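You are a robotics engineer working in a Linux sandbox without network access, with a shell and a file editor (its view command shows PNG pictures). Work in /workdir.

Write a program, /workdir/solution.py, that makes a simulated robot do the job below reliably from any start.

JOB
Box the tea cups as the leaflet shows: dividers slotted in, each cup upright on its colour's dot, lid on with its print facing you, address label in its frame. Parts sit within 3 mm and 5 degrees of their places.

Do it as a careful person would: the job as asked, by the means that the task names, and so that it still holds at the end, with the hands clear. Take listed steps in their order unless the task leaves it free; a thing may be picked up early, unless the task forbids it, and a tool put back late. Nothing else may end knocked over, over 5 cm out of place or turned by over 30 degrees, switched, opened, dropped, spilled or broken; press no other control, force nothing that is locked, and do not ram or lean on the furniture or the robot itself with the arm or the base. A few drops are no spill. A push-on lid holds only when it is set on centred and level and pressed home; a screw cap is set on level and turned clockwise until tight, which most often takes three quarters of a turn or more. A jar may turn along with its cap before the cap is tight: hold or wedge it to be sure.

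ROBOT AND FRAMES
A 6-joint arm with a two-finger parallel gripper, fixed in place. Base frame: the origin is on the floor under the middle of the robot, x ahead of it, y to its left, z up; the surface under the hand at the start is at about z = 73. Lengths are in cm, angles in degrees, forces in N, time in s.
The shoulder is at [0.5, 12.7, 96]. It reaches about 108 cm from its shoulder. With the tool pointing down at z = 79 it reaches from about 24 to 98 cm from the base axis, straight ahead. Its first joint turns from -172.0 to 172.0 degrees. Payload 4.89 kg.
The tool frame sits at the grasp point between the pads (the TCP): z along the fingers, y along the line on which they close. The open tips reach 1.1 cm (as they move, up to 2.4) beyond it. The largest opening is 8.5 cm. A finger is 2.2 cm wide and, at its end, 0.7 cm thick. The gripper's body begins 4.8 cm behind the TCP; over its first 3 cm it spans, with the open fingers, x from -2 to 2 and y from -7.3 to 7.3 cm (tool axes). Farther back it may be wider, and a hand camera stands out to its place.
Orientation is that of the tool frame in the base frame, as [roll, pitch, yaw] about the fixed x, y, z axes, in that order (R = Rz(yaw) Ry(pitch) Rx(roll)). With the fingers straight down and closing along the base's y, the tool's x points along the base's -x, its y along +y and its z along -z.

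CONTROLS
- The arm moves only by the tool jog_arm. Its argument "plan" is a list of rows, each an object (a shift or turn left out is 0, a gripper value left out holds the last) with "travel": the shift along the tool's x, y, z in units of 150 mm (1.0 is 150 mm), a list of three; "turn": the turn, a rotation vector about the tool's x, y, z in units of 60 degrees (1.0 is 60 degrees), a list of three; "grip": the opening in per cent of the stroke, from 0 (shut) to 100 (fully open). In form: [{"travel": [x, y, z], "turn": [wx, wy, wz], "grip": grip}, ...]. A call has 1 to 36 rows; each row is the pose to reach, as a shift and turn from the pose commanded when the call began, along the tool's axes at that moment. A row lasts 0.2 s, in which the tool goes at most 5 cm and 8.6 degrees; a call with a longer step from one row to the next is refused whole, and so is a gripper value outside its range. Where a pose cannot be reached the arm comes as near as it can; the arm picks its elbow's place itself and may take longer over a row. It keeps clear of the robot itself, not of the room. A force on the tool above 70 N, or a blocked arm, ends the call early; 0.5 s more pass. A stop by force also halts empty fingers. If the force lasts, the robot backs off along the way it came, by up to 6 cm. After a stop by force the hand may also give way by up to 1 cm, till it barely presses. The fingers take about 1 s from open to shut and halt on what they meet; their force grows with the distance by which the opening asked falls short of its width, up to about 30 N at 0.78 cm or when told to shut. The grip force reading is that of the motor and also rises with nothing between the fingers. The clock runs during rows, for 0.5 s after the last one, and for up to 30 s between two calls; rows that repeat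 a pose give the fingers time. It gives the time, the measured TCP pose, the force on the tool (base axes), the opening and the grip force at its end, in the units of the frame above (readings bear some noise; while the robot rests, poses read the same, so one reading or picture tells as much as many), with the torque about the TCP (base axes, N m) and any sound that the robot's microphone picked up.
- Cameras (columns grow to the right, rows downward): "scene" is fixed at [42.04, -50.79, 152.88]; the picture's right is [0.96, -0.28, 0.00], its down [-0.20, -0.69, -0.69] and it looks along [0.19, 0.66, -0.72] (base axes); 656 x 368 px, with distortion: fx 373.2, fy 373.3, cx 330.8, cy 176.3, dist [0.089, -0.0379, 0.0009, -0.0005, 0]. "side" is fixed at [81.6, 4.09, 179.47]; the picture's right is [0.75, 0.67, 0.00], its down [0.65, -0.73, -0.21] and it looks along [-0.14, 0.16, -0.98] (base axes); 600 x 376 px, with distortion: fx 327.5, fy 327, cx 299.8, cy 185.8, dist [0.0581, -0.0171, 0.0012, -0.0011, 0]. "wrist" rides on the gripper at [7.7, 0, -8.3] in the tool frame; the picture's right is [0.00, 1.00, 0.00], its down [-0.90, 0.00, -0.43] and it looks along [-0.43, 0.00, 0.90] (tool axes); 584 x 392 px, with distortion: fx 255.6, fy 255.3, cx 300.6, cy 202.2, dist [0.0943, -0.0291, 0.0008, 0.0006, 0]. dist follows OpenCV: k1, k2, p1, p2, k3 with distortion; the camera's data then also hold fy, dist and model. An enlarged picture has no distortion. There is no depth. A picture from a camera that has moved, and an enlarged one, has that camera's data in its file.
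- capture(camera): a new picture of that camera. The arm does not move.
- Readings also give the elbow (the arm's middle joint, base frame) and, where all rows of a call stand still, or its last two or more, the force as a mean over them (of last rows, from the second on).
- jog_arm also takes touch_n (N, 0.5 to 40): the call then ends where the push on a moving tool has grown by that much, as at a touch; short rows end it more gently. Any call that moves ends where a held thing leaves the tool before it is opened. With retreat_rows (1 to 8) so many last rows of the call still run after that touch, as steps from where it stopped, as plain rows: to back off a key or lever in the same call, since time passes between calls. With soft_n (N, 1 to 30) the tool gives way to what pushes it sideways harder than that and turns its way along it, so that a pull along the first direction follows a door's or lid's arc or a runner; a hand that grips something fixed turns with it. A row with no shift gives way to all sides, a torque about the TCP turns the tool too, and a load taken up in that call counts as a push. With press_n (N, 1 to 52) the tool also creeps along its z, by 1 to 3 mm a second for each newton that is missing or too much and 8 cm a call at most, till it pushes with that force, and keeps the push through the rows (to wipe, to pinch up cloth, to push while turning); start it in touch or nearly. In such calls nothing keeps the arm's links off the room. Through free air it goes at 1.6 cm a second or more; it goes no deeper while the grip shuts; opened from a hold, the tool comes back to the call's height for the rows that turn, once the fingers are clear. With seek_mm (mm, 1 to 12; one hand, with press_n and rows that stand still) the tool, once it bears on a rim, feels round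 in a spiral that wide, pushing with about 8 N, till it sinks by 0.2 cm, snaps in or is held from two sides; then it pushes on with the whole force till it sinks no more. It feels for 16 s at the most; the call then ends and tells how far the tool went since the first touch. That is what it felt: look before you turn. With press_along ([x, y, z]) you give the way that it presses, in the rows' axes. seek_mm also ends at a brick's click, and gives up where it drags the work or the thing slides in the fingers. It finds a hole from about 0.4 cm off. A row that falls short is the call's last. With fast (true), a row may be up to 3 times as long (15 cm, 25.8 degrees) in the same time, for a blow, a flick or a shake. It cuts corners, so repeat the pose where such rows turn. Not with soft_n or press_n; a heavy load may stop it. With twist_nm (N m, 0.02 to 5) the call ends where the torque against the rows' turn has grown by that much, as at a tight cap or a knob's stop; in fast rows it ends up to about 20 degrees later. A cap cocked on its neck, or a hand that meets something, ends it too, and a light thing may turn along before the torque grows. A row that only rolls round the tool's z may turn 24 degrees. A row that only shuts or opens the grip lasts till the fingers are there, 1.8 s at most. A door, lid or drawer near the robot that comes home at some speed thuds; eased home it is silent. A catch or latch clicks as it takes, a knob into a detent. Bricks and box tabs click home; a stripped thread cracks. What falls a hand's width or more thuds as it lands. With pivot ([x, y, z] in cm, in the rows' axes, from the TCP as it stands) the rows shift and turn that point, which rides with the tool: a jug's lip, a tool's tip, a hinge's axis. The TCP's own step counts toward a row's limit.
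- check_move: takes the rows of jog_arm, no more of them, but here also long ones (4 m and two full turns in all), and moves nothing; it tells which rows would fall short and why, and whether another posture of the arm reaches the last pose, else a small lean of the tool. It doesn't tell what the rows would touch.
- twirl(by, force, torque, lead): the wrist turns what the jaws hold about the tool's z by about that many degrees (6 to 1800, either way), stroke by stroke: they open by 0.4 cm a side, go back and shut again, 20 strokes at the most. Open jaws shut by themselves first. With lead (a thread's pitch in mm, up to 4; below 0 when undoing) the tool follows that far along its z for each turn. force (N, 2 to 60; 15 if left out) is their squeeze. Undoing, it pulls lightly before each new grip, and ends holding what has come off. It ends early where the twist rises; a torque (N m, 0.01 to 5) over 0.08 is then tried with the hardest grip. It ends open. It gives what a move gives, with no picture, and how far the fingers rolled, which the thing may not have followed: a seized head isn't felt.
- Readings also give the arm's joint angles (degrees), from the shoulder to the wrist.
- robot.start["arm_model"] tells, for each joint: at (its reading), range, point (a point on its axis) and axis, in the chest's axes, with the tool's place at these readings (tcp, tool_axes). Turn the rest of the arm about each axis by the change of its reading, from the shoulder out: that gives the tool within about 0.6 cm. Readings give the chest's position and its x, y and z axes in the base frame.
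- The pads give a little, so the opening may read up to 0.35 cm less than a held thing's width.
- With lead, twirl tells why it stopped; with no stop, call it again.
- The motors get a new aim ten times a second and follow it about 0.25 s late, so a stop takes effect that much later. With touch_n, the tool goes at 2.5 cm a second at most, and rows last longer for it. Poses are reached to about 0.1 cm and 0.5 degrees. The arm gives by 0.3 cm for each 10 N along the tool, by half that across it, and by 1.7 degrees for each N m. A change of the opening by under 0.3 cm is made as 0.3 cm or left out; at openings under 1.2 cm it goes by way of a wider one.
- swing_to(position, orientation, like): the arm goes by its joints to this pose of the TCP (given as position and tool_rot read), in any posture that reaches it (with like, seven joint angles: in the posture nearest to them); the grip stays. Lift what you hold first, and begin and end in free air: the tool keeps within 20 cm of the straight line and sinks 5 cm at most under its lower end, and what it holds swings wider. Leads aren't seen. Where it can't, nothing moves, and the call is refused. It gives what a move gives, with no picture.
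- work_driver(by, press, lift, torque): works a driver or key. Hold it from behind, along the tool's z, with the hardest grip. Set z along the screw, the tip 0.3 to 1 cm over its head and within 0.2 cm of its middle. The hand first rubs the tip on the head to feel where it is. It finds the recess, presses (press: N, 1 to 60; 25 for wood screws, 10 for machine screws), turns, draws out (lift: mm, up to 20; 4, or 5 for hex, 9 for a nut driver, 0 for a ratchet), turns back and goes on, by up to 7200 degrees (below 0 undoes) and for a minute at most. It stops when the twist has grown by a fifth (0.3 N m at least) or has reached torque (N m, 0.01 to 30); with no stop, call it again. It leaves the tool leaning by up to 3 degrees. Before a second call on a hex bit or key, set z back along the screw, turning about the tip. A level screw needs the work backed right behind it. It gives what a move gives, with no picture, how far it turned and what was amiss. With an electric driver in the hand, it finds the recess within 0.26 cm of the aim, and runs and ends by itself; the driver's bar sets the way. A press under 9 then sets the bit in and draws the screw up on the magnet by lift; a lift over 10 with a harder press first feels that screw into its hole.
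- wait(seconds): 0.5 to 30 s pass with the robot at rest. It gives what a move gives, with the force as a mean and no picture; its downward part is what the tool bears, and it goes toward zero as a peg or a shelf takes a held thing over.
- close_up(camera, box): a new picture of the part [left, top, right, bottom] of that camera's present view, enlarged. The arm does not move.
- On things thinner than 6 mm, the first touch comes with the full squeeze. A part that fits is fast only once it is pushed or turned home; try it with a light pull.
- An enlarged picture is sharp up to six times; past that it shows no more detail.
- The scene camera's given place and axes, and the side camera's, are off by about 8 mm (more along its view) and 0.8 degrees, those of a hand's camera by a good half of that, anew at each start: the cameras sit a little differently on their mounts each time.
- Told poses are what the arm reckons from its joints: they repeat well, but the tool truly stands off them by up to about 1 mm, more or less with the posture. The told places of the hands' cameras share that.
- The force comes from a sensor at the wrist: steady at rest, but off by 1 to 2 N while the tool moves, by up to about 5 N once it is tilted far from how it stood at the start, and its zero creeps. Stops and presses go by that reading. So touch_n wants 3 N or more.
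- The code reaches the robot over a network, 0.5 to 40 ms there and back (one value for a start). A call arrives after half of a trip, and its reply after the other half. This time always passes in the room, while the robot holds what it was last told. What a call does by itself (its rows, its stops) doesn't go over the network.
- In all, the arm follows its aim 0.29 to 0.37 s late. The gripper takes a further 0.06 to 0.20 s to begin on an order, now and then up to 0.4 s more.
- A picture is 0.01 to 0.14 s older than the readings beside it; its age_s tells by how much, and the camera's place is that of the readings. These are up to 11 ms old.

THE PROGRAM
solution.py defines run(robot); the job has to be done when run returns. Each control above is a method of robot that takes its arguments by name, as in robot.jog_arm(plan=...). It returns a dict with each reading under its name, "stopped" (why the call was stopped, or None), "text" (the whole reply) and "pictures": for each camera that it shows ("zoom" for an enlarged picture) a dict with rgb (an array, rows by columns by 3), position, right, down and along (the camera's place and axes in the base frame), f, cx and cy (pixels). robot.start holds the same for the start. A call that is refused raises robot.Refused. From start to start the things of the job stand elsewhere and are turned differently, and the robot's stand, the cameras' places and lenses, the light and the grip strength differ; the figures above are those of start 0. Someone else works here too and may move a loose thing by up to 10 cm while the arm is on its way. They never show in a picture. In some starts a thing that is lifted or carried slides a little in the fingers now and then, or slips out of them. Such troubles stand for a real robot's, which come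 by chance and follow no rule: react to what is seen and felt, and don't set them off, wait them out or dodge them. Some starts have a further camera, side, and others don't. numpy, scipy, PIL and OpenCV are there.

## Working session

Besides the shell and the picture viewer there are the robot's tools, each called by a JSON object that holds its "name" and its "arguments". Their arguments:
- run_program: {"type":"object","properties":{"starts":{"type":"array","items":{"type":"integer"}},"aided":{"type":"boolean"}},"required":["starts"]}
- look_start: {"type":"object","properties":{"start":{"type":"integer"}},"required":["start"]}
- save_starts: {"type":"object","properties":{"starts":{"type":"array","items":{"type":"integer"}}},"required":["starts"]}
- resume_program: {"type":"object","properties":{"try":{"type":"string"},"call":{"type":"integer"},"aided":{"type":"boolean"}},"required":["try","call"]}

Start 0 reads:
t: 0.0
position: [48.71, 33.15, 105.67]
tool_rot: [179.9, 0.0, -179.9]
ft_force: [0.0, 0.0, 0.0]
moment: [0.0, 0.0, 0.0]
opening: 8.51
finger_force: 0.2
joint angles: [23.4, 5.5, 0.0, 97.0, 102.5, 89.9, 23.3]
elbow: [9.42, 2.29, 138.29]
chest position: [0.01, -0.01, 96.0]
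chest axes: [[1.0, 0.0004, 0.0], [-0.0004, 1.0, 0.0], [0.0, 0.0, 1.0]]
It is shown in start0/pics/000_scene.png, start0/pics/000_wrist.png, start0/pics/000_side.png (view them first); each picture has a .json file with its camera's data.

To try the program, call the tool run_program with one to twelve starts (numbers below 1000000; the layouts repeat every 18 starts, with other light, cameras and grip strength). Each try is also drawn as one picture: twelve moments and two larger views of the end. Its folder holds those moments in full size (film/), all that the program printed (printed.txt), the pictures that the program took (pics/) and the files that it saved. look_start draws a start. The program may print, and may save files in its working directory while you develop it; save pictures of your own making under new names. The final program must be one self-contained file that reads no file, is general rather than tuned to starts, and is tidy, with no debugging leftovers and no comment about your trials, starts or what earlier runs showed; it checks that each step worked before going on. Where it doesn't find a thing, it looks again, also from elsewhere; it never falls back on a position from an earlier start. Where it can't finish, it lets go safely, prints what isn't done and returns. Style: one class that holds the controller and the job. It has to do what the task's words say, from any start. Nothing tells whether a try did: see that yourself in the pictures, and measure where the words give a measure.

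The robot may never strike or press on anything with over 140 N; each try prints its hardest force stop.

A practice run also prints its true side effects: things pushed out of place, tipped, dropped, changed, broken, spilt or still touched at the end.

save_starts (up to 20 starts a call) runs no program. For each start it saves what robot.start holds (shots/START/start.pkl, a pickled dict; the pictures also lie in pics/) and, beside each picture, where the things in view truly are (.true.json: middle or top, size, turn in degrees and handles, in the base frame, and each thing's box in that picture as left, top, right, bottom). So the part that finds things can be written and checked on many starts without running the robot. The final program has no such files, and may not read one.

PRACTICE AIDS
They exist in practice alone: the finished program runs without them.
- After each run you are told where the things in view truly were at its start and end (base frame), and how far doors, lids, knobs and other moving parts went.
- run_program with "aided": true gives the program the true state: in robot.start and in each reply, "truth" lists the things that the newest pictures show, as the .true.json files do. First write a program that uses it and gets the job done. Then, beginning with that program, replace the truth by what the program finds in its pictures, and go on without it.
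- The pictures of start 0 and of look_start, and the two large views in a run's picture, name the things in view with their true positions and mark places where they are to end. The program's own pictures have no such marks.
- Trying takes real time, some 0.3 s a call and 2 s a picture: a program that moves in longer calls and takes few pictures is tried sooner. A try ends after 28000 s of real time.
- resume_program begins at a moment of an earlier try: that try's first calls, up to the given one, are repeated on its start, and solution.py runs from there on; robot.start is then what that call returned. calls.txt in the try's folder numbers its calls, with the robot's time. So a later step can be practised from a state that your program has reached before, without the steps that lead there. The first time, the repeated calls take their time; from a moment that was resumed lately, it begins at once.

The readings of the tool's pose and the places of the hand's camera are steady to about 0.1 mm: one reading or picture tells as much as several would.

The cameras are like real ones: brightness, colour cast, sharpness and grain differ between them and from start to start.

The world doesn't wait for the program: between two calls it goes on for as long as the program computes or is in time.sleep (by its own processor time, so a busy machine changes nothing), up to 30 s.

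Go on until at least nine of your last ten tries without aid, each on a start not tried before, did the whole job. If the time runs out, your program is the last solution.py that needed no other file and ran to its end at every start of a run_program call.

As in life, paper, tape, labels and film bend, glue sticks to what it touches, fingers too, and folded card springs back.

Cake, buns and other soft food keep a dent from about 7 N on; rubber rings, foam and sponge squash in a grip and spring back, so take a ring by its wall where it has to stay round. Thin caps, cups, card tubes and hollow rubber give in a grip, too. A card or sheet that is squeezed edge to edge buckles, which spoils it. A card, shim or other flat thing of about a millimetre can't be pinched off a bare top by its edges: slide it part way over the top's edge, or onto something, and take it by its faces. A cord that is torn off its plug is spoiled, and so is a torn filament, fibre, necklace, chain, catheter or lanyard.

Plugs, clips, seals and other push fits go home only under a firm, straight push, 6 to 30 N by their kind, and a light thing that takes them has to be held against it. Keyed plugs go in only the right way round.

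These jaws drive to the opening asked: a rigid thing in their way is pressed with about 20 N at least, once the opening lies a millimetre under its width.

```bash
cd /workdir; ls -laR . | head -50; cat start0/pics/*.json; nproc; free -g; python3 -c "import cv2, numpy, scipy; print(cv2.__version__, numpy.__version__, scipy.__version__)"
```

```text
.:
total 16
drwxr-xr-x  4 agent agent 4096 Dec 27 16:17 .
drwxr-xr-x 22 root  root  4096 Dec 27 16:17 ..
drwxr-xr-x  2 agent agent 4096 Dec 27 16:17 pics
drwxr-xr-x  3 agent agent 4096 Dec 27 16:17 start0

./pics:
total 8
drwxr-xr-x 2 agent agent 4096 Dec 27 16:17 .
drwxr-xr-x 4 agent agent 4096 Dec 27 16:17 ..

./start0:
total 12
drwxr-xr-x 3 agent agent 4096 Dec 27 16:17 .
drwxr-xr-x 4 agent agent 4096 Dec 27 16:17 ..
drwxr-xr-x 2 agent agent 4096 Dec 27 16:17 pics

./start0/pics:
total 1096
drwxr-xr-x 2 agent agent   4096 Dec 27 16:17 .
drwxr-xr-x 3 agent agent   4096 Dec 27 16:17 ..
-rw-r--r-- 1 agent agent    275 Jan  1  1970 000_scene.json
-rw-r--r-- 1 agent agent 372730 Jan  1  1970 000_scene.png
-rw-r--r-- 1 agent agent    270 Jan  1  1970 000_side.json
-rw-r--r-- 1 agent agent 362032 Jan  1  1970 000_side.png
-rw-r--r-- 1 agent agent    271 Jan  1  1970 000_wrist.json
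-rw-r--r-- 1 agent agent 361008 Jan  1  1970 000_wrist.png
{"position": [42.04, -50.79, 152.88], "right": [0.9596, -0.2813, 0.0], "down": [-0.2033, -0.6935, -0.6912], "along": [0.1944, 0.6633, -0.7227], "f": 373.2, "cx": 330.8, "cy": 176.3, "fy": 373.3, "dist": [0.089, -0.0379, 0.0009, -0.0005, 0], "model": "radial", "age_s": 0.128}{"position": [81.6, 4.09, 179.47], "right": [0.7464, 0.6655, 0.0], "down": [0.65, -0.7291, -0.2143], "along": [-0.1426, 0.1599, -0.9768], "f": 327.5, "cx": 299.8, "cy": 185.8, "fy": 327.0, "dist": [0.0581, -0.0171, 0.0012, -0.0011, 0], "model": "radial", "age_s": 0.067}{"position": [41.04, 33.11, 114.0], "right": [-0.0016, 1.0, 0.0038], "down": [0.9032, -0.0002, 0.4293], "along": [0.4293, 0.0042, -0.9032], "f": 255.6, "cx": 300.6, "cy": 202.2, "fy": 255.3, "dist": [0.0943, -0.0291, 0.0008, 0.0006, 0], "model": "radial", "age_s": 0.015}2
               total        used        free      shared  buff/cache   available
Mem:               3           0           3           0           0           3
Swap:              0           0           0
4.12.0 2.3.5 1.16.1
```

View /workdir/start0/pics/000_scene.png

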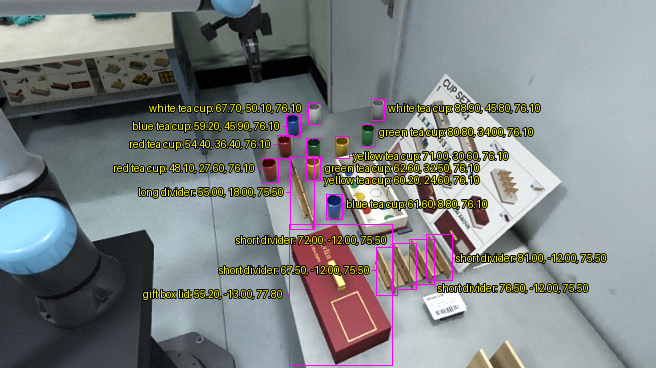

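View /workdir/start0/pics/000_wrist.png

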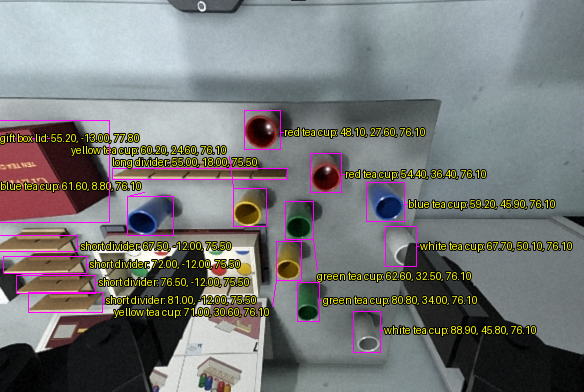

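View /workdir/start0/pics/000_side.png

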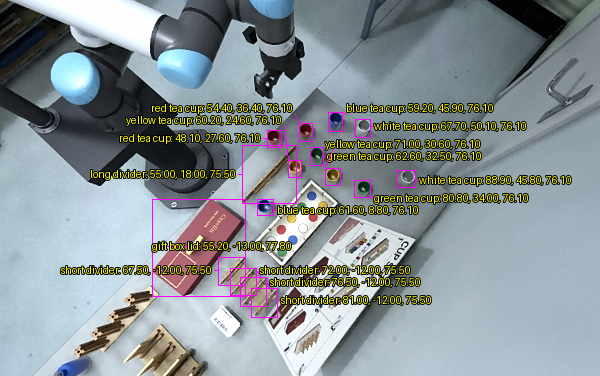

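{"name": "save_starts", "arguments": {"starts": [0,1,2,3,4,5,6,7,8,9,10,11,12,13,14,15,16,17]}}

```text
shots/0: start.pkl, pics/000_scene.true.json, pics/000_wrist.true.json, pics/000_side.true.json
shots/1: start.pkl, pics/000_scene.true.json, pics/000_wrist.true.json, pics/000_side.true.json
shots/2: start.pkl, pics/000_scene.true.json, pics/000_wrist.true.json, pics/000_side.true.json
shots/3: start.pkl, pics/000_scene.true.json, pics/000_wrist.true.json, pics/000_side.true.json
shots/4: start.pkl, pics/000_scene.true.json, pics/000_wrist.true.json, pics/000_side.true.json
shots/5: start.pkl, pics/000_scene.true.json, pics/000_wrist.true.json, pics/000_side.true.json
shots/6: start.pkl, pics/000_scene.true.json, pics/000_wrist.true.json, pics/000_side.true.json
shots/7: start.pkl, pics/000_scene.true.json, pics/000_wrist.true.json, pics/000_side.true.json
shots/8: start.pkl, pics/000_scene.true.json, pics/000_wrist.true.json, pics/000_side.true.json
shots/9: start.pkl, pics/000_scene.true.json, pics/000_wrist.true.json, pics/000_side.true.json
shots/10: start.pkl, pics/000_scene.true.json, pics/000_wrist.true.json, pics/000_side.true.json
shots/11: start.pkl, pics/000_scene.true.json, pics/000_wrist.true.json, pics/000_side.true.json
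shots/12: start.pkl, pics/000_scene.true.json, pics/000_wrist.true.json, pics/000_side.true.json
shots/13: start.pkl, pics/000_scene.true.json, pics/000_wrist.true.json, pics/000_side.true.json
shots/14: start.pkl, pics/000_scene.true.json, pics/000_wrist.true.json, pics/000_side.true.json
shots/15: start.pkl, pics/000_scene.true.json, pics/000_wrist.true.json, pics/000_side.true.json
shots/16: start.pkl, pics/000_scene.true.json, pics/000_wrist.true.json, pics/000_side.true.json
shots/17: start.pkl, pics/000_scene.true.json, pics/000_wrist.true.json, pics/000_side.true.json
```

```bash
cd /workdir; ls shots/0 shots/0/pics; python3 -c "
import json
for c in ['scene','side']:
    d=json.load(open(f'shots/0/pics/000_{c}.true.json'))
    print(type(d))
    for t in (d if isinstance(d,list) else d.items()): print(t)
import pickle
s=pickle.load(open('shots/0/start.pkl','rb'))
for k,v in s.items():
    if k!='pictures': print(k,':',v)
for k,v in s['pictures'].items():
    print(k,{a:(b if a!='rgb' else b.shape) for a,b in v.items()})
"
```

```text
shots/0:
pics
start.pkl

shots/0/pics:
000_scene.json
000_scene.png
000_scene.true.json
000_side.json
000_side.png
000_side.true.json
000_wrist.json
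000_wrist.png
000_wrist.true.json
<class 'dict'>
('time_s', 0.0)
('things', [{'name': 'long divider', 'centre': [55.0, 18.0, 75.5], 'size': [25.0, 0.3, 4.0], 'yaw': -90.0, 'tilt': 0, 'foot_top_z': [73.5, 77.4], 'box': [290, 156, 314, 229]}, {'name': 'short divider', 'centre': [67.5, -12.0, 75.5], 'size': [10.3, 0.3, 4.0], 'yaw': -90.0, 'tilt': 0, 'foot_top_z': [73.5, 77.5], 'box': [376, 247, 397, 295]}, {'name': 'short divider', 'centre': [72.0, -12.0, 75.5], 'size': [10.3, 0.3, 4.0], 'yaw': -90.0, 'tilt': 0, 'foot_top_z': [73.5, 77.5], 'box': [393, 243, 416, 289]}, {'name': 'short divider', 'centre': [76.5, -12.0, 75.5], 'size': [10.3, 0.3, 4.0], 'yaw': -90.0, 'tilt': 0, 'foot_top_z': [73.5, 77.5], 'box': [409, 239, 434, 284]}, {'name': 'short divider', 'centre': [81.0, -12.0, 75.5], 'size': [10.3, 0.3, 4.0], 'yaw': -90.0, 'tilt': 0, 'foot_top_z': [73.5, 77.5], 'box': [426, 234, 452, 280]}, {'name': 'blue tea cup', 'centre': [61.6, 8.8, 76.1], 'size': [4.2, 4.0, 6.2], 'yaw': 17.0, 'tilt': 0, 'foot_top_z': [73.0, 79.2], 'box': [326, 194, 342, 219]}, {'name': 'green tea cup', 'centre': [62.6, 32.5, 76.1], 'size': [4.2, 4.0, 6.2], 'yaw': -168.0, 'tilt': 0, 'foot_top_z': [73.0, 79.2], 'box': [306, 138, 321, 158]}, {'name': 'yellow tea cup', 'centre': [60.2, 24.6, 76.1], 'size': [4.2, 4.0, 6.2], 'yaw': 45.0, 'tilt': 0, 'foot_top_z': [73.0, 79.2], 'box': [306, 156, 320, 180]}, {'name': 'red tea cup', 'centre': [54.4, 36.4, 76.1], 'size': [4.2, 4.0, 6.2], 'yaw': -79.0, 'tilt': 0, 'foot_top_z': [73.0, 79.2], 'box': [277, 135, 293, 158]}, {'name': 'white tea cup', 'centre': [67.7, 50.1, 76.1], 'size': [4.2, 4.0, 6.2], 'yaw': 64.0, 'tilt': 0, 'foot_top_z': [73.0, 79.2], 'box': [308, 103, 321, 124]}, {'name': 'yellow tea cup', 'centre': [71.0, 30.6, 76.1], 'size': [4.2, 4.0, 6.2],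 'yaw': 104.0, 'tilt': 0, 'foot_top_z': [73.0, 79.2], 'box': [335, 136, 349, 158]}, {'name': 'red tea cup', 'centre': [48.1, 27.6, 76.1], 'size': [4.2, 4.0, 6.2], 'yaw': -131.0, 'tilt': 0, 'foot_top_z': [73.0, 79.2], 'box': [261, 158, 278, 182]}, {'name': 'white tea cup', 'centre': [88.9, 45.8, 76.1], 'size': [4.2, 4.0, 6.2], 'yaw': -142.0, 'tilt': 0, 'foot_top_z': [73.0, 79.2], 'box': [371, 99, 384, 120]}, {'name': 'blue tea cup', 'centre': [59.2, 45.9, 76.1], 'size': [4.2, 4.0, 6.2], 'yaw': 154.0, 'tilt': 0, 'foot_top_z': [73.0, 79.2], 'box': [286, 114, 300, 136]}, {'name': 'green tea cup', 'centre': [80.8, 34.0, 76.1], 'size': [4.2, 4.0, 6.2], 'yaw': -167.0, 'tilt': 0, 'foot_top_z': [73.0, 79.2], 'box': [361, 124, 375, 146]}, {'name': 'gift box lid', 'centre': [55.2, -13.0, 77.8], 'size': [26.6, 11.9, 9.6], 'yaw': -84.0, 'tilt': 0, 'foot_top_z': [73.0, 82.6], 'box': [289, 224, 392, 365]}])
<class 'dict'>
('time_s', 0.0)
('things', [{'name': 'long divider', 'centre': [55.0, 18.0, 75.5], 'size': [25.0, 0.3, 4.0], 'yaw': -90.0, 'tilt': 0, 'foot_top_z': [73.5, 77.4], 'box': [242, 145, 296, 203]}, {'name': 'short divider', 'centre': [67.5, -12.0, 75.5], 'size': [10.3, 0.3, 4.0], 'yaw': -90.0, 'tilt': 0, 'foot_top_z': [73.5, 77.5], 'box': [218, 257, 245, 285]}, {'name': 'short divider', 'centre': [72.0, -12.0, 75.5], 'size': [10.3, 0.3, 4.0], 'yaw': -90.0, 'tilt': 0, 'foot_top_z': [73.5, 77.5], 'box': [230, 268, 256, 295]}, {'name': 'short divider', 'centre': [76.5, -12.0, 75.5], 'size': [10.3, 0.3, 4.0], 'yaw': -90.0, 'tilt': 0, 'foot_top_z': [73.5, 77.5], 'box': [240, 277, 266, 306]}, {'name': 'short divider', 'centre': [81.0, -12.0, 75.5], 'size': [10.3, 0.3, 4.0], 'yaw': -90.0, 'tilt': 0, 'foot_top_z': [73.5, 77.5], 'box': [251, 288, 277, 317]}, {'name': 'blue tea cup',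 'centre': [61.6, 8.8, 76.1], 'size': [4.2, 4.0, 6.2], 'yaw': 17.0, 'tilt': 0, 'foot_top_z': [73.0, 79.2], 'box': [257, 199, 273, 215]}, {'name': 'green tea cup', 'centre': [62.6, 32.5, 76.1], 'size': [4.2, 4.0, 6.2], 'yaw': -168.0, 'tilt': 0, 'foot_top_z': [73.0, 79.2], 'box': [310, 147, 323, 165]}, {'name': 'yellow tea cup', 'centre': [60.2, 24.6, 76.1], 'size': [4.2, 4.0, 6.2], 'yaw': 45.0, 'tilt': 0, 'foot_top_z': [73.0, 79.2], 'box': [288, 160, 301, 177]}, {'name': 'red tea cup', 'centre': [54.4, 36.4, 76.1], 'size': [4.2, 4.0, 6.2], 'yaw': -79.0, 'tilt': 0, 'foot_top_z': [73.0, 79.2], 'box': [299, 123, 312, 141]}, {'name': 'white tea cup', 'centre': [67.7, 50.1, 76.1], 'size': [4.2, 4.0, 6.2], 'yaw': 64.0, 'tilt': 0, 'foot_top_z': [73.0, 79.2], 'box': [355, 119, 370, 137]}, {'name': 'yellow tea cup', 'centre': [71.0, 30.6, 76.1], 'size': [4.2, 4.0, 6.2], 'yaw': 104.0, 'tilt': 0, 'foot_top_z': [73.0, 79.2], 'box': [325, 168, 340, 185]}, {'name': 'red tea cup', 'centre': [48.1, 27.6, 76.1], 'size': [4.2, 4.0, 6.2], 'yaw': -131.0, 'tilt': 0, 'foot_top_z': [73.0, 79.2], 'box': [267, 130, 281, 147]}, {'name': 'white tea cup', 'centre': [88.9, 45.8, 76.1], 'size': [4.2, 4.0, 6.2], 'yaw': -142.0, 'tilt': 0, 'foot_top_z': [73.0, 79.2], 'box': [396, 170, 415, 187]}, {'name': 'blue tea cup', 'centre': [59.2, 45.9, 76.1], 'size': [4.2, 4.0, 6.2], 'yaw': 154.0, 'tilt': 0, 'foot_top_z': [73.0, 79.2], 'box': [328, 112, 342, 131]}, {'name': 'green tea cup', 'centre': [80.8, 34.0, 76.1], 'size': [4.2, 4.0, 6.2], 'yaw': -167.0, 'tilt': 0, 'foot_top_z': [73.0, 79.2], 'box': [354, 180, 370, 197]}, {'name': 'gift box lid', 'centre': [55.2, -13.0, 77.8], 'size': [26.6, 11.9, 9.6], 'yaw': -84.0, 'tilt': 0, 'foot_top_z': [73.0, 82.6], 'box': [152, 199, 245, 296]}])
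stopped : None
text : t: 0.0
position: [48.71, 33.15, 105.67]
tool_rot: [179.9, 0.0, -179.9]
ft_force: [0.0, 0.0, 0.0]
moment: [0.0, 0.0, 0.0]
opening: 8.51
finger_force: 0.2
joint angles: [23.4, 5.5, 0.0, 97.0, 102.5, 89.9, 23.3]
elbow: [9.42, 2.29, 138.29]
chest position: [0.01, -0.01, 96.0]
chest axes: [[1.0, 0.0004, 0.0], [-0.0004, 1.0, 0.0], [0.0, 0.0, 1.0]]
t : 0.0
position : [48.71, 33.15, 105.67]
tool_rot : [179.9, 0.0, -179.9]
ft_force : [0.0, 0.0, 0.0]
moment : [0.0, 0.0, 0.0]
opening : 8.51
finger_force : 0.2
joint angles : [23.4, 5.5, 0.0, 97.0, 102.5, 89.9, 23.3]
elbow : [9.42, 2.29, 138.29]
chest position : [0.01, -0.01, 96.0]
chest axes : [[1.0, 0.0004, 0.0], [-0.0004, 1.0, 0.0], [0.0, 0.0, 1.0]]
arm_model : {'at': [23.39, 5.48, 0.0, 96.95, 102.46, 89.92, 23.34], 'range': [[-170.0, 170.0], [-95.0, 112.0], [0.0, 0.0], [2.0, 164.0], [-66.0, 273.0], [-170.0, 170.0], [-175.0, 175.0]], 'point': [[6.0, 0.0, 0.0], [0.52, 12.67, 0.0], [0.52, 12.67, 0.0], [9.45, 2.26, 42.31], [44.58, 17.45, 33.86], [39.54, 29.11, 33.86], [48.72, 33.1, 23.87]], 'axis': [[0.0, 0.0, 1.0], [-0.397, 0.9178, 0.0], [0.0, 0.0, 0.0], [-0.397, 0.9178, 0.0], [0.397, -0.9178, 0.0], [-0.9178, -0.397, -0.0004], [-0.0002, 0.0015, -1.0]], 'slides': [False, False, False, False, False, False, False], 'tcp': [48.72, 33.12, 9.66], 'tool_axes': [[-1.0, -0.001, 0.0002], [-0.001, 1.0, 0.0015], [-0.0002, 0.0015, -1.0]]}
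scene {'position': array([ 42.04, -50.79, 152.88]), 'right': array([ 0.9596, -0.2813,  0.    ]), 'down': array([-0.2033, -0.6935, -0.6912]), 'along': array([ 0.1944,  0.6633, -0.7227]), 'f': 373.2, 'cx': 330.8, 'cy': 176.3, 'fy': 373.3, 'dist': array([ 0.089 , -0.0379,  0.0009, -0.0005,  0.    ]), 'model': 'radial', 'age_s': 0.128, 'rgb': (368, 656, 3)}
wrist {'position': array([ 41.04,  33.11, 114.  ]), 'right': array([-0.0016,  1.    ,  0.0038]), 'down': array([ 9.032e-01, -2.000e-04,  4.293e-01]), 'along': array([ 0.4293,  0.0042, -0.9032]), 'f': 255.6, 'cx': 300.6, 'cy': 202.2, 'fy': 255.3, 'dist': array([ 0.0943, -0.0291,  0.0008,  0.0006,  0.    ]), 'model': 'radial', 'age_s': 0.015, 'rgb': (392, 584, 3)}
side {'position': array([ 81.6 ,   4.09, 179.47]), 'right': array([0.7464, 0.6655, 0.    ]), 'down': array([ 0.65  , -0.7291, -0.2143]), 'along': array([-0.1426,  0.1599, -0.9768]), 'f': 327.5, 'cx': 299.8, 'cy': 185.8, 'fy': 327.0, 'dist': array([ 0.0581, -0.0171,  0.0012, -0.0011,  0.    ]), 'model': 'radial', 'age_s': 0.067, 'rgb': (376, 600, 3)}
```

```bash
cd /workdir; mkdir -p v; python3 -c "
import cv2, numpy as np
for cam in ['side','scene','wrist']:
  for part in range(2):
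    ims=[cv2.imread(f'shots/{i}/pics/000_{cam}.png') for i in range(part*9,part*9+9)]
    for i,im in enumerate(ims): cv2.putText(im,str(part*9+i),(5,25),0,0.8,(0,255,255),2)
    m=np.vstack([np.hstack(ims[r*3:r*3+3]) for r in range(3)])
    cv2.imwrite(f'v/{cam}{part}.png',m)
"
python3 -c "
import json,pickle
for i in range(18):
    s=pickle.load(open(f'/workdir/shots/{i}/start.pkl','rb'))
    T={}
    for c in ['scene','side','wrist']:
        for t in json.load(open(f'/workdir/shots/{i}/pics/000_{c}.true.json'))['things']:
            T[(t['name'],tuple(t['centre']))]=t
    print(i,s['position'],s['tool_rot'],s['chest position'],s['joint angles'],list(s['pictures']))
    print('   ',' | '.join(f\"{t['name'].replace(' tea cup','').replace(' divider','')} {t['centre'][0]},{t['centre'][1]}\"+('' if 'cup' in t['name'] else f\",{t['centre'][2]} y{t['yaw']}\") for t in T.values()))
    print('   ',set((t['name'].split()[-1],tuple(t['size'])) for t in T.values()))
"
```

```text
0 [48.71, 33.15, 105.67] [179.9, 0.0, -179.9] [0.01, -0.01, 96.0] [23.4, 5.5, 0.0, 97.0, 102.5, 89.9, 23.3] ['scene', 'wrist', 'side']
    long 55.0,18.0,75.5 y-90.0 | short 67.5,-12.0,75.5 y-90.0 | short 72.0,-12.0,75.5 y-90.0 | short 76.5,-12.0,75.5 y-90.0 | short 81.0,-12.0,75.5 y-90.0 | blue 61.6,8.8 | green 62.6,32.5 | yellow 60.2,24.6 | red 54.4,36.4 | white 67.7,50.1 | yellow 71.0,30.6 | red 48.1,27.6 | white 88.9,45.8 | blue 59.2,45.9 | green 80.8,34.0 | gift box lid 55.2,-13.0,77.8 y-84.0
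    {('divider', (10.3, 0.3, 4.0)), ('cup', (4.2, 4.0, 6.2)), ('lid', (26.6, 11.9, 9.6)), ('divider', (25.0, 0.3, 4.0))}
1 [58.28, -5.86, 104.94] [180.0, 0.0, 180.0] [-0.0, 0.01, 95.99] [-21.1, 3.7, 0.0, 99.9, 103.7, 90.0, -21.2] ['scene', 'wrist', 'side']
    long 65.0,33.0,75.5 y-90.0 | short 77.5,3.0,75.5 y-90.0 | short 82.0,3.0,75.5 y-90.0 | short 86.5,3.0,75.5 y-90.0 | short 91.0,3.0,75.5 y-90.0 | blue 59.8,47.8 | green 70.5,43.3 | yellow 81.2,53.4 | red 60.2,25.9 | white 71.4,31.1 | yellow 86.9,60.9 | red 74.5,50.5 | white 59.8,59.2 | blue 87.5,50.5 | green 79.7,60.1 | gift box lid 65.4,1.2,77.8 y-87.0
    {('divider', (10.3, 0.3, 4.0)), ('cup', (4.2, 4.0, 6.2)), ('lid', (26.6, 11.9, 9.6)), ('divider', (25.0, 0.3, 4.0))}
2 [59.77, -15.67, 108.23] [180.0, 0.0, -180.0] [0.01, 0.0, 96.0] [-30.1, 7.5, 0.0, 90.8, 98.4, 90.0, -30.2] ['scene', 'wrist', 'side']
    long 55.0,-22.0,75.5 y-90.0 | short 67.5,-52.0,75.5 y-90.0 | short 72.0,-52.0,75.5 y-90.0 | short 76.5,-52.0,75.5 y-90.0 | short 81.0,-52.0,75.5 y-90.0 | blue 50.1,-8.4 | green 50.2,-18.2 | yellow 53.7,6.2 | red 62.6,-23.2 | white 77.3,0.5 | yellow 80.1,-9.7 | red 66.3,6.7 | white 90.2,1.2 | blue 73.0,-6.6 | green 61.2,-30.7 | gift box lid 57.1,-56.4,77.8 y-97.0
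    {('divider', (10.3, 0.3, 4.0)), ('cup', (4.2, 4.0, 6.2)), ('lid', (26.6, 11.9, 9.6)), ('divider', (25.0, 0.3, 4.0))}
3 [39.87, -26.15, 106.67] [-179.9, 0.0, -179.9] [-0.01, -0.02, 96.0] [-55.9, -10.8, 0.0, 110.9, 100.2, 90.0, -56.0] ['scene', 'wrist', 'side']
    long 60.0,18.0,75.5 y-90.0 | short 72.5,-12.0,75.5 y-90.0 | short 77.0,-12.0,75.5 y-90.0 | short 81.5,-12.0,75.5 y-90.0 | short 86.0,-12.0,75.5 y-90.0 | blue 94.0,44.1 | green 65.4,25.8 | yellow 77.5,48.1 | red 68.2,40.3 | white 76.5,31.2 | yellow 67.7,32.8 | red 55.0,32.8 | white 60.7,47.3 | blue 66.9,18.1 | green 57.6,39.5 | gift box lid 61.7,-16.3,77.8 y-90.0
    {('divider', (10.3, 0.3, 4.0)), ('cup', (4.2, 4.0, 6.2)), ('lid', (26.6, 11.9, 9.6)), ('divider', (25.0, 0.3, 4.0))}
4 [51.59, -18.65, 105.63] [-179.9, 0.0, -179.9] [-0.01, 0.0, 95.99] [-38.1, -1.2, 0.0, 103.9, 102.8, 90.0, -38.1] ['scene', 'wrist', 'side']
    long 65.0,23.0,75.5 y-90.0 | short 77.5,-7.0,75.5 y-90.0 | short 82.0,-7.0,75.5 y-90.0 | short 86.5,-7.0,75.5 y-90.0 | short 91.0,-7.0,75.5 y-90.0 | blue 56.6,40.1 | green 56.5,31.5 | yellow 66.0,53.4 | red 58.9,20.1 | white 84.4,49.0 | yellow 96.8,40.0 | red 70.6,44.5 | white 71.3,25.1 | blue 77.7,37.7 | green 63.9,47.3 | gift box lid 65.8,-12.0,77.8 y105.0
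    {('divider', (10.3, 0.3, 4.0)), ('cup', (4.2, 4.0, 6.2)), ('lid', (26.6, 11.9, 9.6)), ('divider', (25.0, 0.3, 4.0))}
5 [55.23, -10.66, 103.36] [180.0, 0.0, -179.9] [0.0, -0.01, 96.01] [-27.7, 1.2, 0.0, 105.0, 106.2, 90.0, -27.7] ['scene', 'wrist', 'side']
    long 50.0,33.0,75.5 y-90.0 | short 62.5,3.0,75.5 y-90.0 | short 67.0,3.0,75.5 y-90.0 | short 71.5,3.0,75.5 y-90.0 | short 76.0,3.0,75.5 y-90.0 | blue 44.8,23.6 | green 44.7,45.2 | yellow 41.8,32.2 | red 62.5,55.1 | white 71.0,46.6 | yellow 55.9,24.5 | red 59.5,64.0 | white 56.5,39.0 | blue 90.7,52.6 | green 54.7,49.3 | gift box lid 48.9,0.7,77.8 y-91.0
    {('divider', (10.3, 0.3, 4.0)), ('cup', (4.2, 4.0, 6.2)), ('lid', (26.6, 11.9, 9.6)), ('divider', (25.0, 0.3, 4.0))}
6 [62.92, 3.67, 107.24] [-179.9, 0.1, 180.0] [0.0, 0.01, 96.0] [-9.9, 9.1, 0.0, 90.5, 99.8, 90.0, -9.9] ['scene', 'wrist', 'side']
    long 50.0,18.0,75.5 y-90.0 | short 62.5,-12.0,75.5 y-90.0 | short 67.0,-12.0,75.5 y-90.0 | short 71.5,-12.0,75.5 y-90.0 | short 76.0,-12.0,75.5 y-90.0 | blue 88.8,37.1 | green 79.5,34.0 | yellow 57.2,29.2 | red 67.9,31.6 | white 53.4,37.4 | yellow 81.3,42.7 | red 56.8,10.6 | white 70.9,40.0 | blue 63.0,40.2 | green 74.5,48.2 | gift box lid 52.2,-14.2,77.8 y-85.0
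    {('divider', (10.3, 0.3, 4.0)), ('cup', (4.2, 4.0, 6.2)), ('lid', (26.6, 11.9, 9.6)), ('divider', (25.0, 0.3, 4.0))}
7 [53.81, 22.23, 101.29] [179.9, 0.1, -180.0] [0.0, -0.01, 96.0] [10.2, 5.3, 0.0, 103.8, 109.2, 89.9, 10.1] ['scene', 'wrist', 'side']
    long 55.0,28.0,75.5 y-90.0 | short 67.5,-2.0,75.5 y-90.0 | short 72.0,-2.0,75.5 y-90.0 | short 76.5,-2.0,75.5 y-90.0 | short 81.0,-2.0,75.5 y-90.0 | blue 82.2,56.8 | green 60.6,35.5 | yellow 61.7,43.3 | red 55.0,55.6 | white 69.4,42.0 | yellow 76.9,42.0 | red 63.7,52.0 | white 72.9,50.2 | blue 73.7,57.9 | green 60.8,24.9 | gift box lid 56.9,-4.0,77.8 y87.0
    {('divider', (10.3, 0.3, 4.0)), ('cup', (4.2, 4.0, 6.2)), ('lid', (26.6, 11.9, 9.6)), ('divider', (25.0, 0.3, 4.0))}
8 [47.12, -33.3, 105.37] [180.0, 0.0, -180.0] [0.0, -0.01, 96.0] [-53.7, 4.0, 0.0, 99.0, 103.0, 90.0, -53.7] ['scene', 'wrist', 'side']
    long 70.0,13.0,75.5 y-90.0 | short 82.5,-17.0,75.5 y-90.0 | short 87.0,-17.0,75.5 y-90.0 | short 91.5,-17.0,75.5 y-90.0 | short 96.0,-17.0,75.5 y-90.0 | blue 85.4,33.8 | green 65.7,5.8 | yellow 65.6,14.8 | red 79.1,25.9 | white 86.4,25.3 | yellow 93.6,41.5 | red 62.7,26.4 | white 69.6,43.2 | blue 77.2,11.3 | green 77.8,36.5 | gift box lid 69.5,-15.5,77.8 y98.0
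    {('divider', (10.3, 0.3, 4.0)), ('cup', (4.2, 4.0, 6.2)), ('lid', (26.6, 11.9, 9.6)), ('divider', (25.0, 0.3, 4.0))}
9 [62.06, 16.89, 105.33] [180.0, 0.0, -180.0] [0.01, -0.01, 95.99] [3.5, 11.7, 0.0, 90.2, 101.9, 90.0, 3.5] ['scene', 'wrist', 'side']
    long 55.0,23.0,75.5 y-90.0 | short 67.5,-7.0,75.5 y-90.0 | short 72.0,-7.0,75.5 y-90.0 | short 76.5,-7.0,75.5 y-90.0 | short 81.0,-7.0,75.5 y-90.0 | blue 60.3,38.1 | green 70.0,45.4 | yellow 50.2,51.5 | red 48.7,42.9 | white 78.1,48.7 | yellow 78.5,39.0 | red 64.3,55.8 | white 94.4,47.0 | blue 61.7,28.9 | green 62.8,47.0 | gift box lid 56.1,-6.4,77.8 y-94.0
    {('divider', (10.3, 0.3, 4.0)), ('cup', (4.2, 4.0, 6.2)), ('lid', (26.6, 11.9, 9.6)), ('divider', (25.0, 0.3, 4.0))}
10 [32.4, 34.81, 106.47] [179.9, 0.1, -179.9] [-0.0, -0.01, 96.01] [34.9, -9.5, 0.0, 110.2, 100.8, 90.0, 34.9] ['scene', 'wrist', 'side']
    long 65.0,23.0,75.5 y-90.0 | short 77.5,-7.0,75.5 y-90.0 | short 82.0,-7.0,75.5 y-90.0 | short 86.5,-7.0,75.5 y-90.0 | short 91.0,-7.0,75.5 y-90.0 | blue 75.0,36.6 | green 78.9,51.7 | yellow 89.8,54.7 | red 71.8,43.2 | white 93.4,35.5 | yellow 94.9,28.7 | red 70.1,22.6 | white 68.6,52.4 | blue 98.5,48.9 | green 59.4,32.4 | gift box lid 65.2,-8.3,77.8 y-93.0
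    {('divider', (10.3, 0.3, 4.0)), ('cup', (4.2, 4.0, 6.2)), ('lid', (26.6, 11.9, 9.6)), ('divider', (25.0, 0.3, 4.0))}
11 [54.23, 14.24, 97.85] [179.8, 0.1, 180.0] [-0.02, 0.0, 95.99] [0.9, 3.8, 0.0, 110.9, 114.7, 89.8, 0.9] ['scene', 'wrist', 'side']
    long 60.0,23.0,75.5 y-90.0 | short 72.5,-7.0,75.5 y-90.0 | short 77.0,-7.0,75.5 y-90.0 | short 81.5,-7.0,75.5 y-90.0 | short 86.0,-7.0,75.5 y-90.0 | blue 64.9,7.8 | green 83.6,46.3 | yellow 67.8,35.2 | red 55.5,47.1 | white 76.1,45.2 | yellow 66.3,16.4 | red 53.8,35.2 | white 78.0,37.5 | blue 97.4,41.2 | green 65.1,24.3 | gift box lid 60.7,-10.8,77.8 y-94.0
    {('divider', (10.3, 0.3, 4.0)), ('cup', (4.2, 4.0, 6.2)), ('lid', (26.6, 11.9, 9.6)), ('divider', (25.0, 0.3, 4.0))}
12 [42.89, -5.58, 105.07] [180.0, 0.0, -179.9] [0.01, -0.0, 95.97] [-29.6, -18.9, 0.0, 119.1, 100.2, 90.0, -29.7] ['scene', 'wrist', 'side']
    long 70.0,28.0,75.5 y-90.0 | short 82.5,-2.0,75.5 y-90.0 | short 87.0,-2.0,75.5 y-90.0 | short 91.5,-2.0,75.5 y-90.0 | short 96.0,-2.0,75.5 y-90.0 | blue 76.9,20.2 | green 76.2,51.7 | yellow 63.0,55.9 | red 62.8,43.3 | white 65.5,33.1 | yellow 89.7,42.5 | red 70.5,58.5 | white 78.1,59.5 | blue 90.5,57.2 | green 69.8,52.3 | gift box lid 72.1,0.2,77.8 y-94.0
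    {('divider', (10.3, 0.3, 4.0)), ('cup', (4.2, 4.0, 6.2)), ('lid', (26.6, 11.9, 9.6)), ('divider', (25.0, 0.3, 4.0))}
13 [62.7, 1.82, 107.46] [-180.0, 0.1, 180.0] [0.01, 0.0, 96.0] [-11.8, 8.7, 0.0, 90.6, 99.4, 90.0, -11.8] ['scene', 'wrist', 'side']
    long 60.0,33.0,75.5 y-90.0 | short 72.5,3.0,75.5 y-90.0 | short 77.0,3.0,75.5 y-90.0 | short 81.5,3.0,75.5 y-90.0 | short 86.0,3.0,75.5 y-90.0 | blue 53.0,35.6 | green 62.9,53.9 | yellow 63.3,65.1 | red 66.7,23.3 | white 90.3,57.6 | yellow 66.4,34.2 | red 72.8,54.0 | white 64.5,45.8 | blue 83.5,51.5 | green 55.5,50.4 | gift box lid 62.0,0.9,77.8 y-82.0
    {('divider', (10.3, 0.3, 4.0)), ('cup', (4.2, 4.0, 6.2)), ('lid', (26.6, 11.9, 9.6)), ('divider', (25.0, 0.3, 4.0))}
14 [55.93, 2.53, 101.46] [180.0, 0.0, 180.0] [0.02, -0.01, 96.0] [-12.6, 1.5, 0.0, 107.6, 109.1, 90.0, -12.6] ['scene', 'wrist', 'side']
    long 65.0,28.0,75.5 y-90.0 | short 77.5,-2.0,75.5 y-90.0 | short 82.0,-2.0,75.5 y-90.0 | short 86.5,-2.0,75.5 y-90.0 | short 91.0,-2.0,75.5 y-90.0 | blue 82.9,59.6 | green 92.9,51.8 | yellow 60.2,58.3 | red 69.8,42.7 | white 59.8,48.8 | yellow 85.9,43.6 | red 57.4,33.2 | white 69.8,53.0 | blue 81.5,50.3 | green 77.2,39.3 | gift box lid 63.2,-5.1,77.8 y-88.0
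    {('divider', (10.3, 0.3, 4.0)), ('cup', (4.2, 4.0, 6.2)), ('lid', (26.6, 11.9, 9.6)), ('divider', (25.0, 0.3, 4.0))}
15 [30.54, 41.69, 104.59] [180.0, 0.0, -179.9] [0.0, -0.02, 96.01] [43.4, -2.1, 0.0, 106.4, 104.3, 90.0, 43.4] ['scene', 'wrist', 'side']
    long 65.0,23.0,75.5 y-90.0 | short 77.5,-7.0,75.5 y-90.0 | short 82.0,-7.0,75.5 y-90.0 | short 86.5,-7.0,75.5 y-90.0 | short 91.0,-7.0,75.5 y-90.0 | blue 70.2,29.7 | green 71.9,14.8 | yellow 101.7,45.4 | red 63.3,53.0 | white 77.6,36.8 | yellow 94.7,48.5 | red 88.2,44.0 | white 59.3,36.0 | blue 76.9,46.0 | green 57.6,29.0 | gift box lid 65.2,-6.8,77.8 y-95.0
    {('divider', (10.3, 0.3, 4.0)), ('cup', (4.2, 4.0, 6.2)), ('lid', (26.6, 11.9, 9.6)), ('divider', (25.0, 0.3, 4.0))}
16 [46.86, 25.39, 104.43] [-180.0, 0.0, -180.0] [0.02, 0.03, 95.98] [15.7, -2.4, 0.0, 106.9, 104.5, 90.0, 15.7] ['scene', 'wrist', 'side']
    long 55.0,18.0,75.5 y-90.0 | short 67.5,-12.0,75.5 y-90.0 | short 72.0,-12.0,75.5 y-90.0 | short 76.5,-12.0,75.5 y-90.0 | short 81.0,-12.0,75.5 y-90.0 | blue 64.7,34.7 | green 59.9,5.3 | yellow 49.7,21.6 | red 52.1,44.9 | white 75.4,33.3 | yellow 62.5,12.4 | red 59.9,44.2 | white 68.4,47.1 | blue 86.0,43.2 | green 54.5,34.9 | gift box lid 54.0,-16.0,77.8 y-96.0
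    {('divider', (10.3, 0.3, 4.0)), ('cup', (4.2, 4.0, 6.2)), ('lid', (26.6, 11.9, 9.6)), ('divider', (25.0, 0.3, 4.0))}
17 [39.97, 47.21, 99.51] [180.0, 0.0, -179.9] [0.01, -0.01, 96.0] [40.9, 13.4, 0.0, 97.0, 110.3, 90.0, 40.9] ['scene', 'wrist', 'side']
    long 65.0,18.0,75.5 y-90.0 | short 77.5,-12.0,75.5 y-90.0 | short 82.0,-12.0,75.5 y-90.0 | short 86.5,-12.0,75.5 y-90.0 | short 91.0,-12.0,75.5 y-90.0 | blue 65.7,40.7 | green 63.3,51.4 | yellow 73.1,46.3 | red 59.4,31.0 | white 59.8,9.4 | yellow 71.8,16.4 | red 80.3,34.0 | white 71.8,33.5 | blue 85.0,42.2 | green 91.7,31.5 | gift box lid 63.8,-11.8,77.8 y-96.0
    {('divider', (10.3, 0.3, 4.0)), ('cup', (4.2, 4.0, 6.2)), ('lid', (26.6, 11.9, 9.6)), ('divider', (25.0, 0.3, 4.0))}
```

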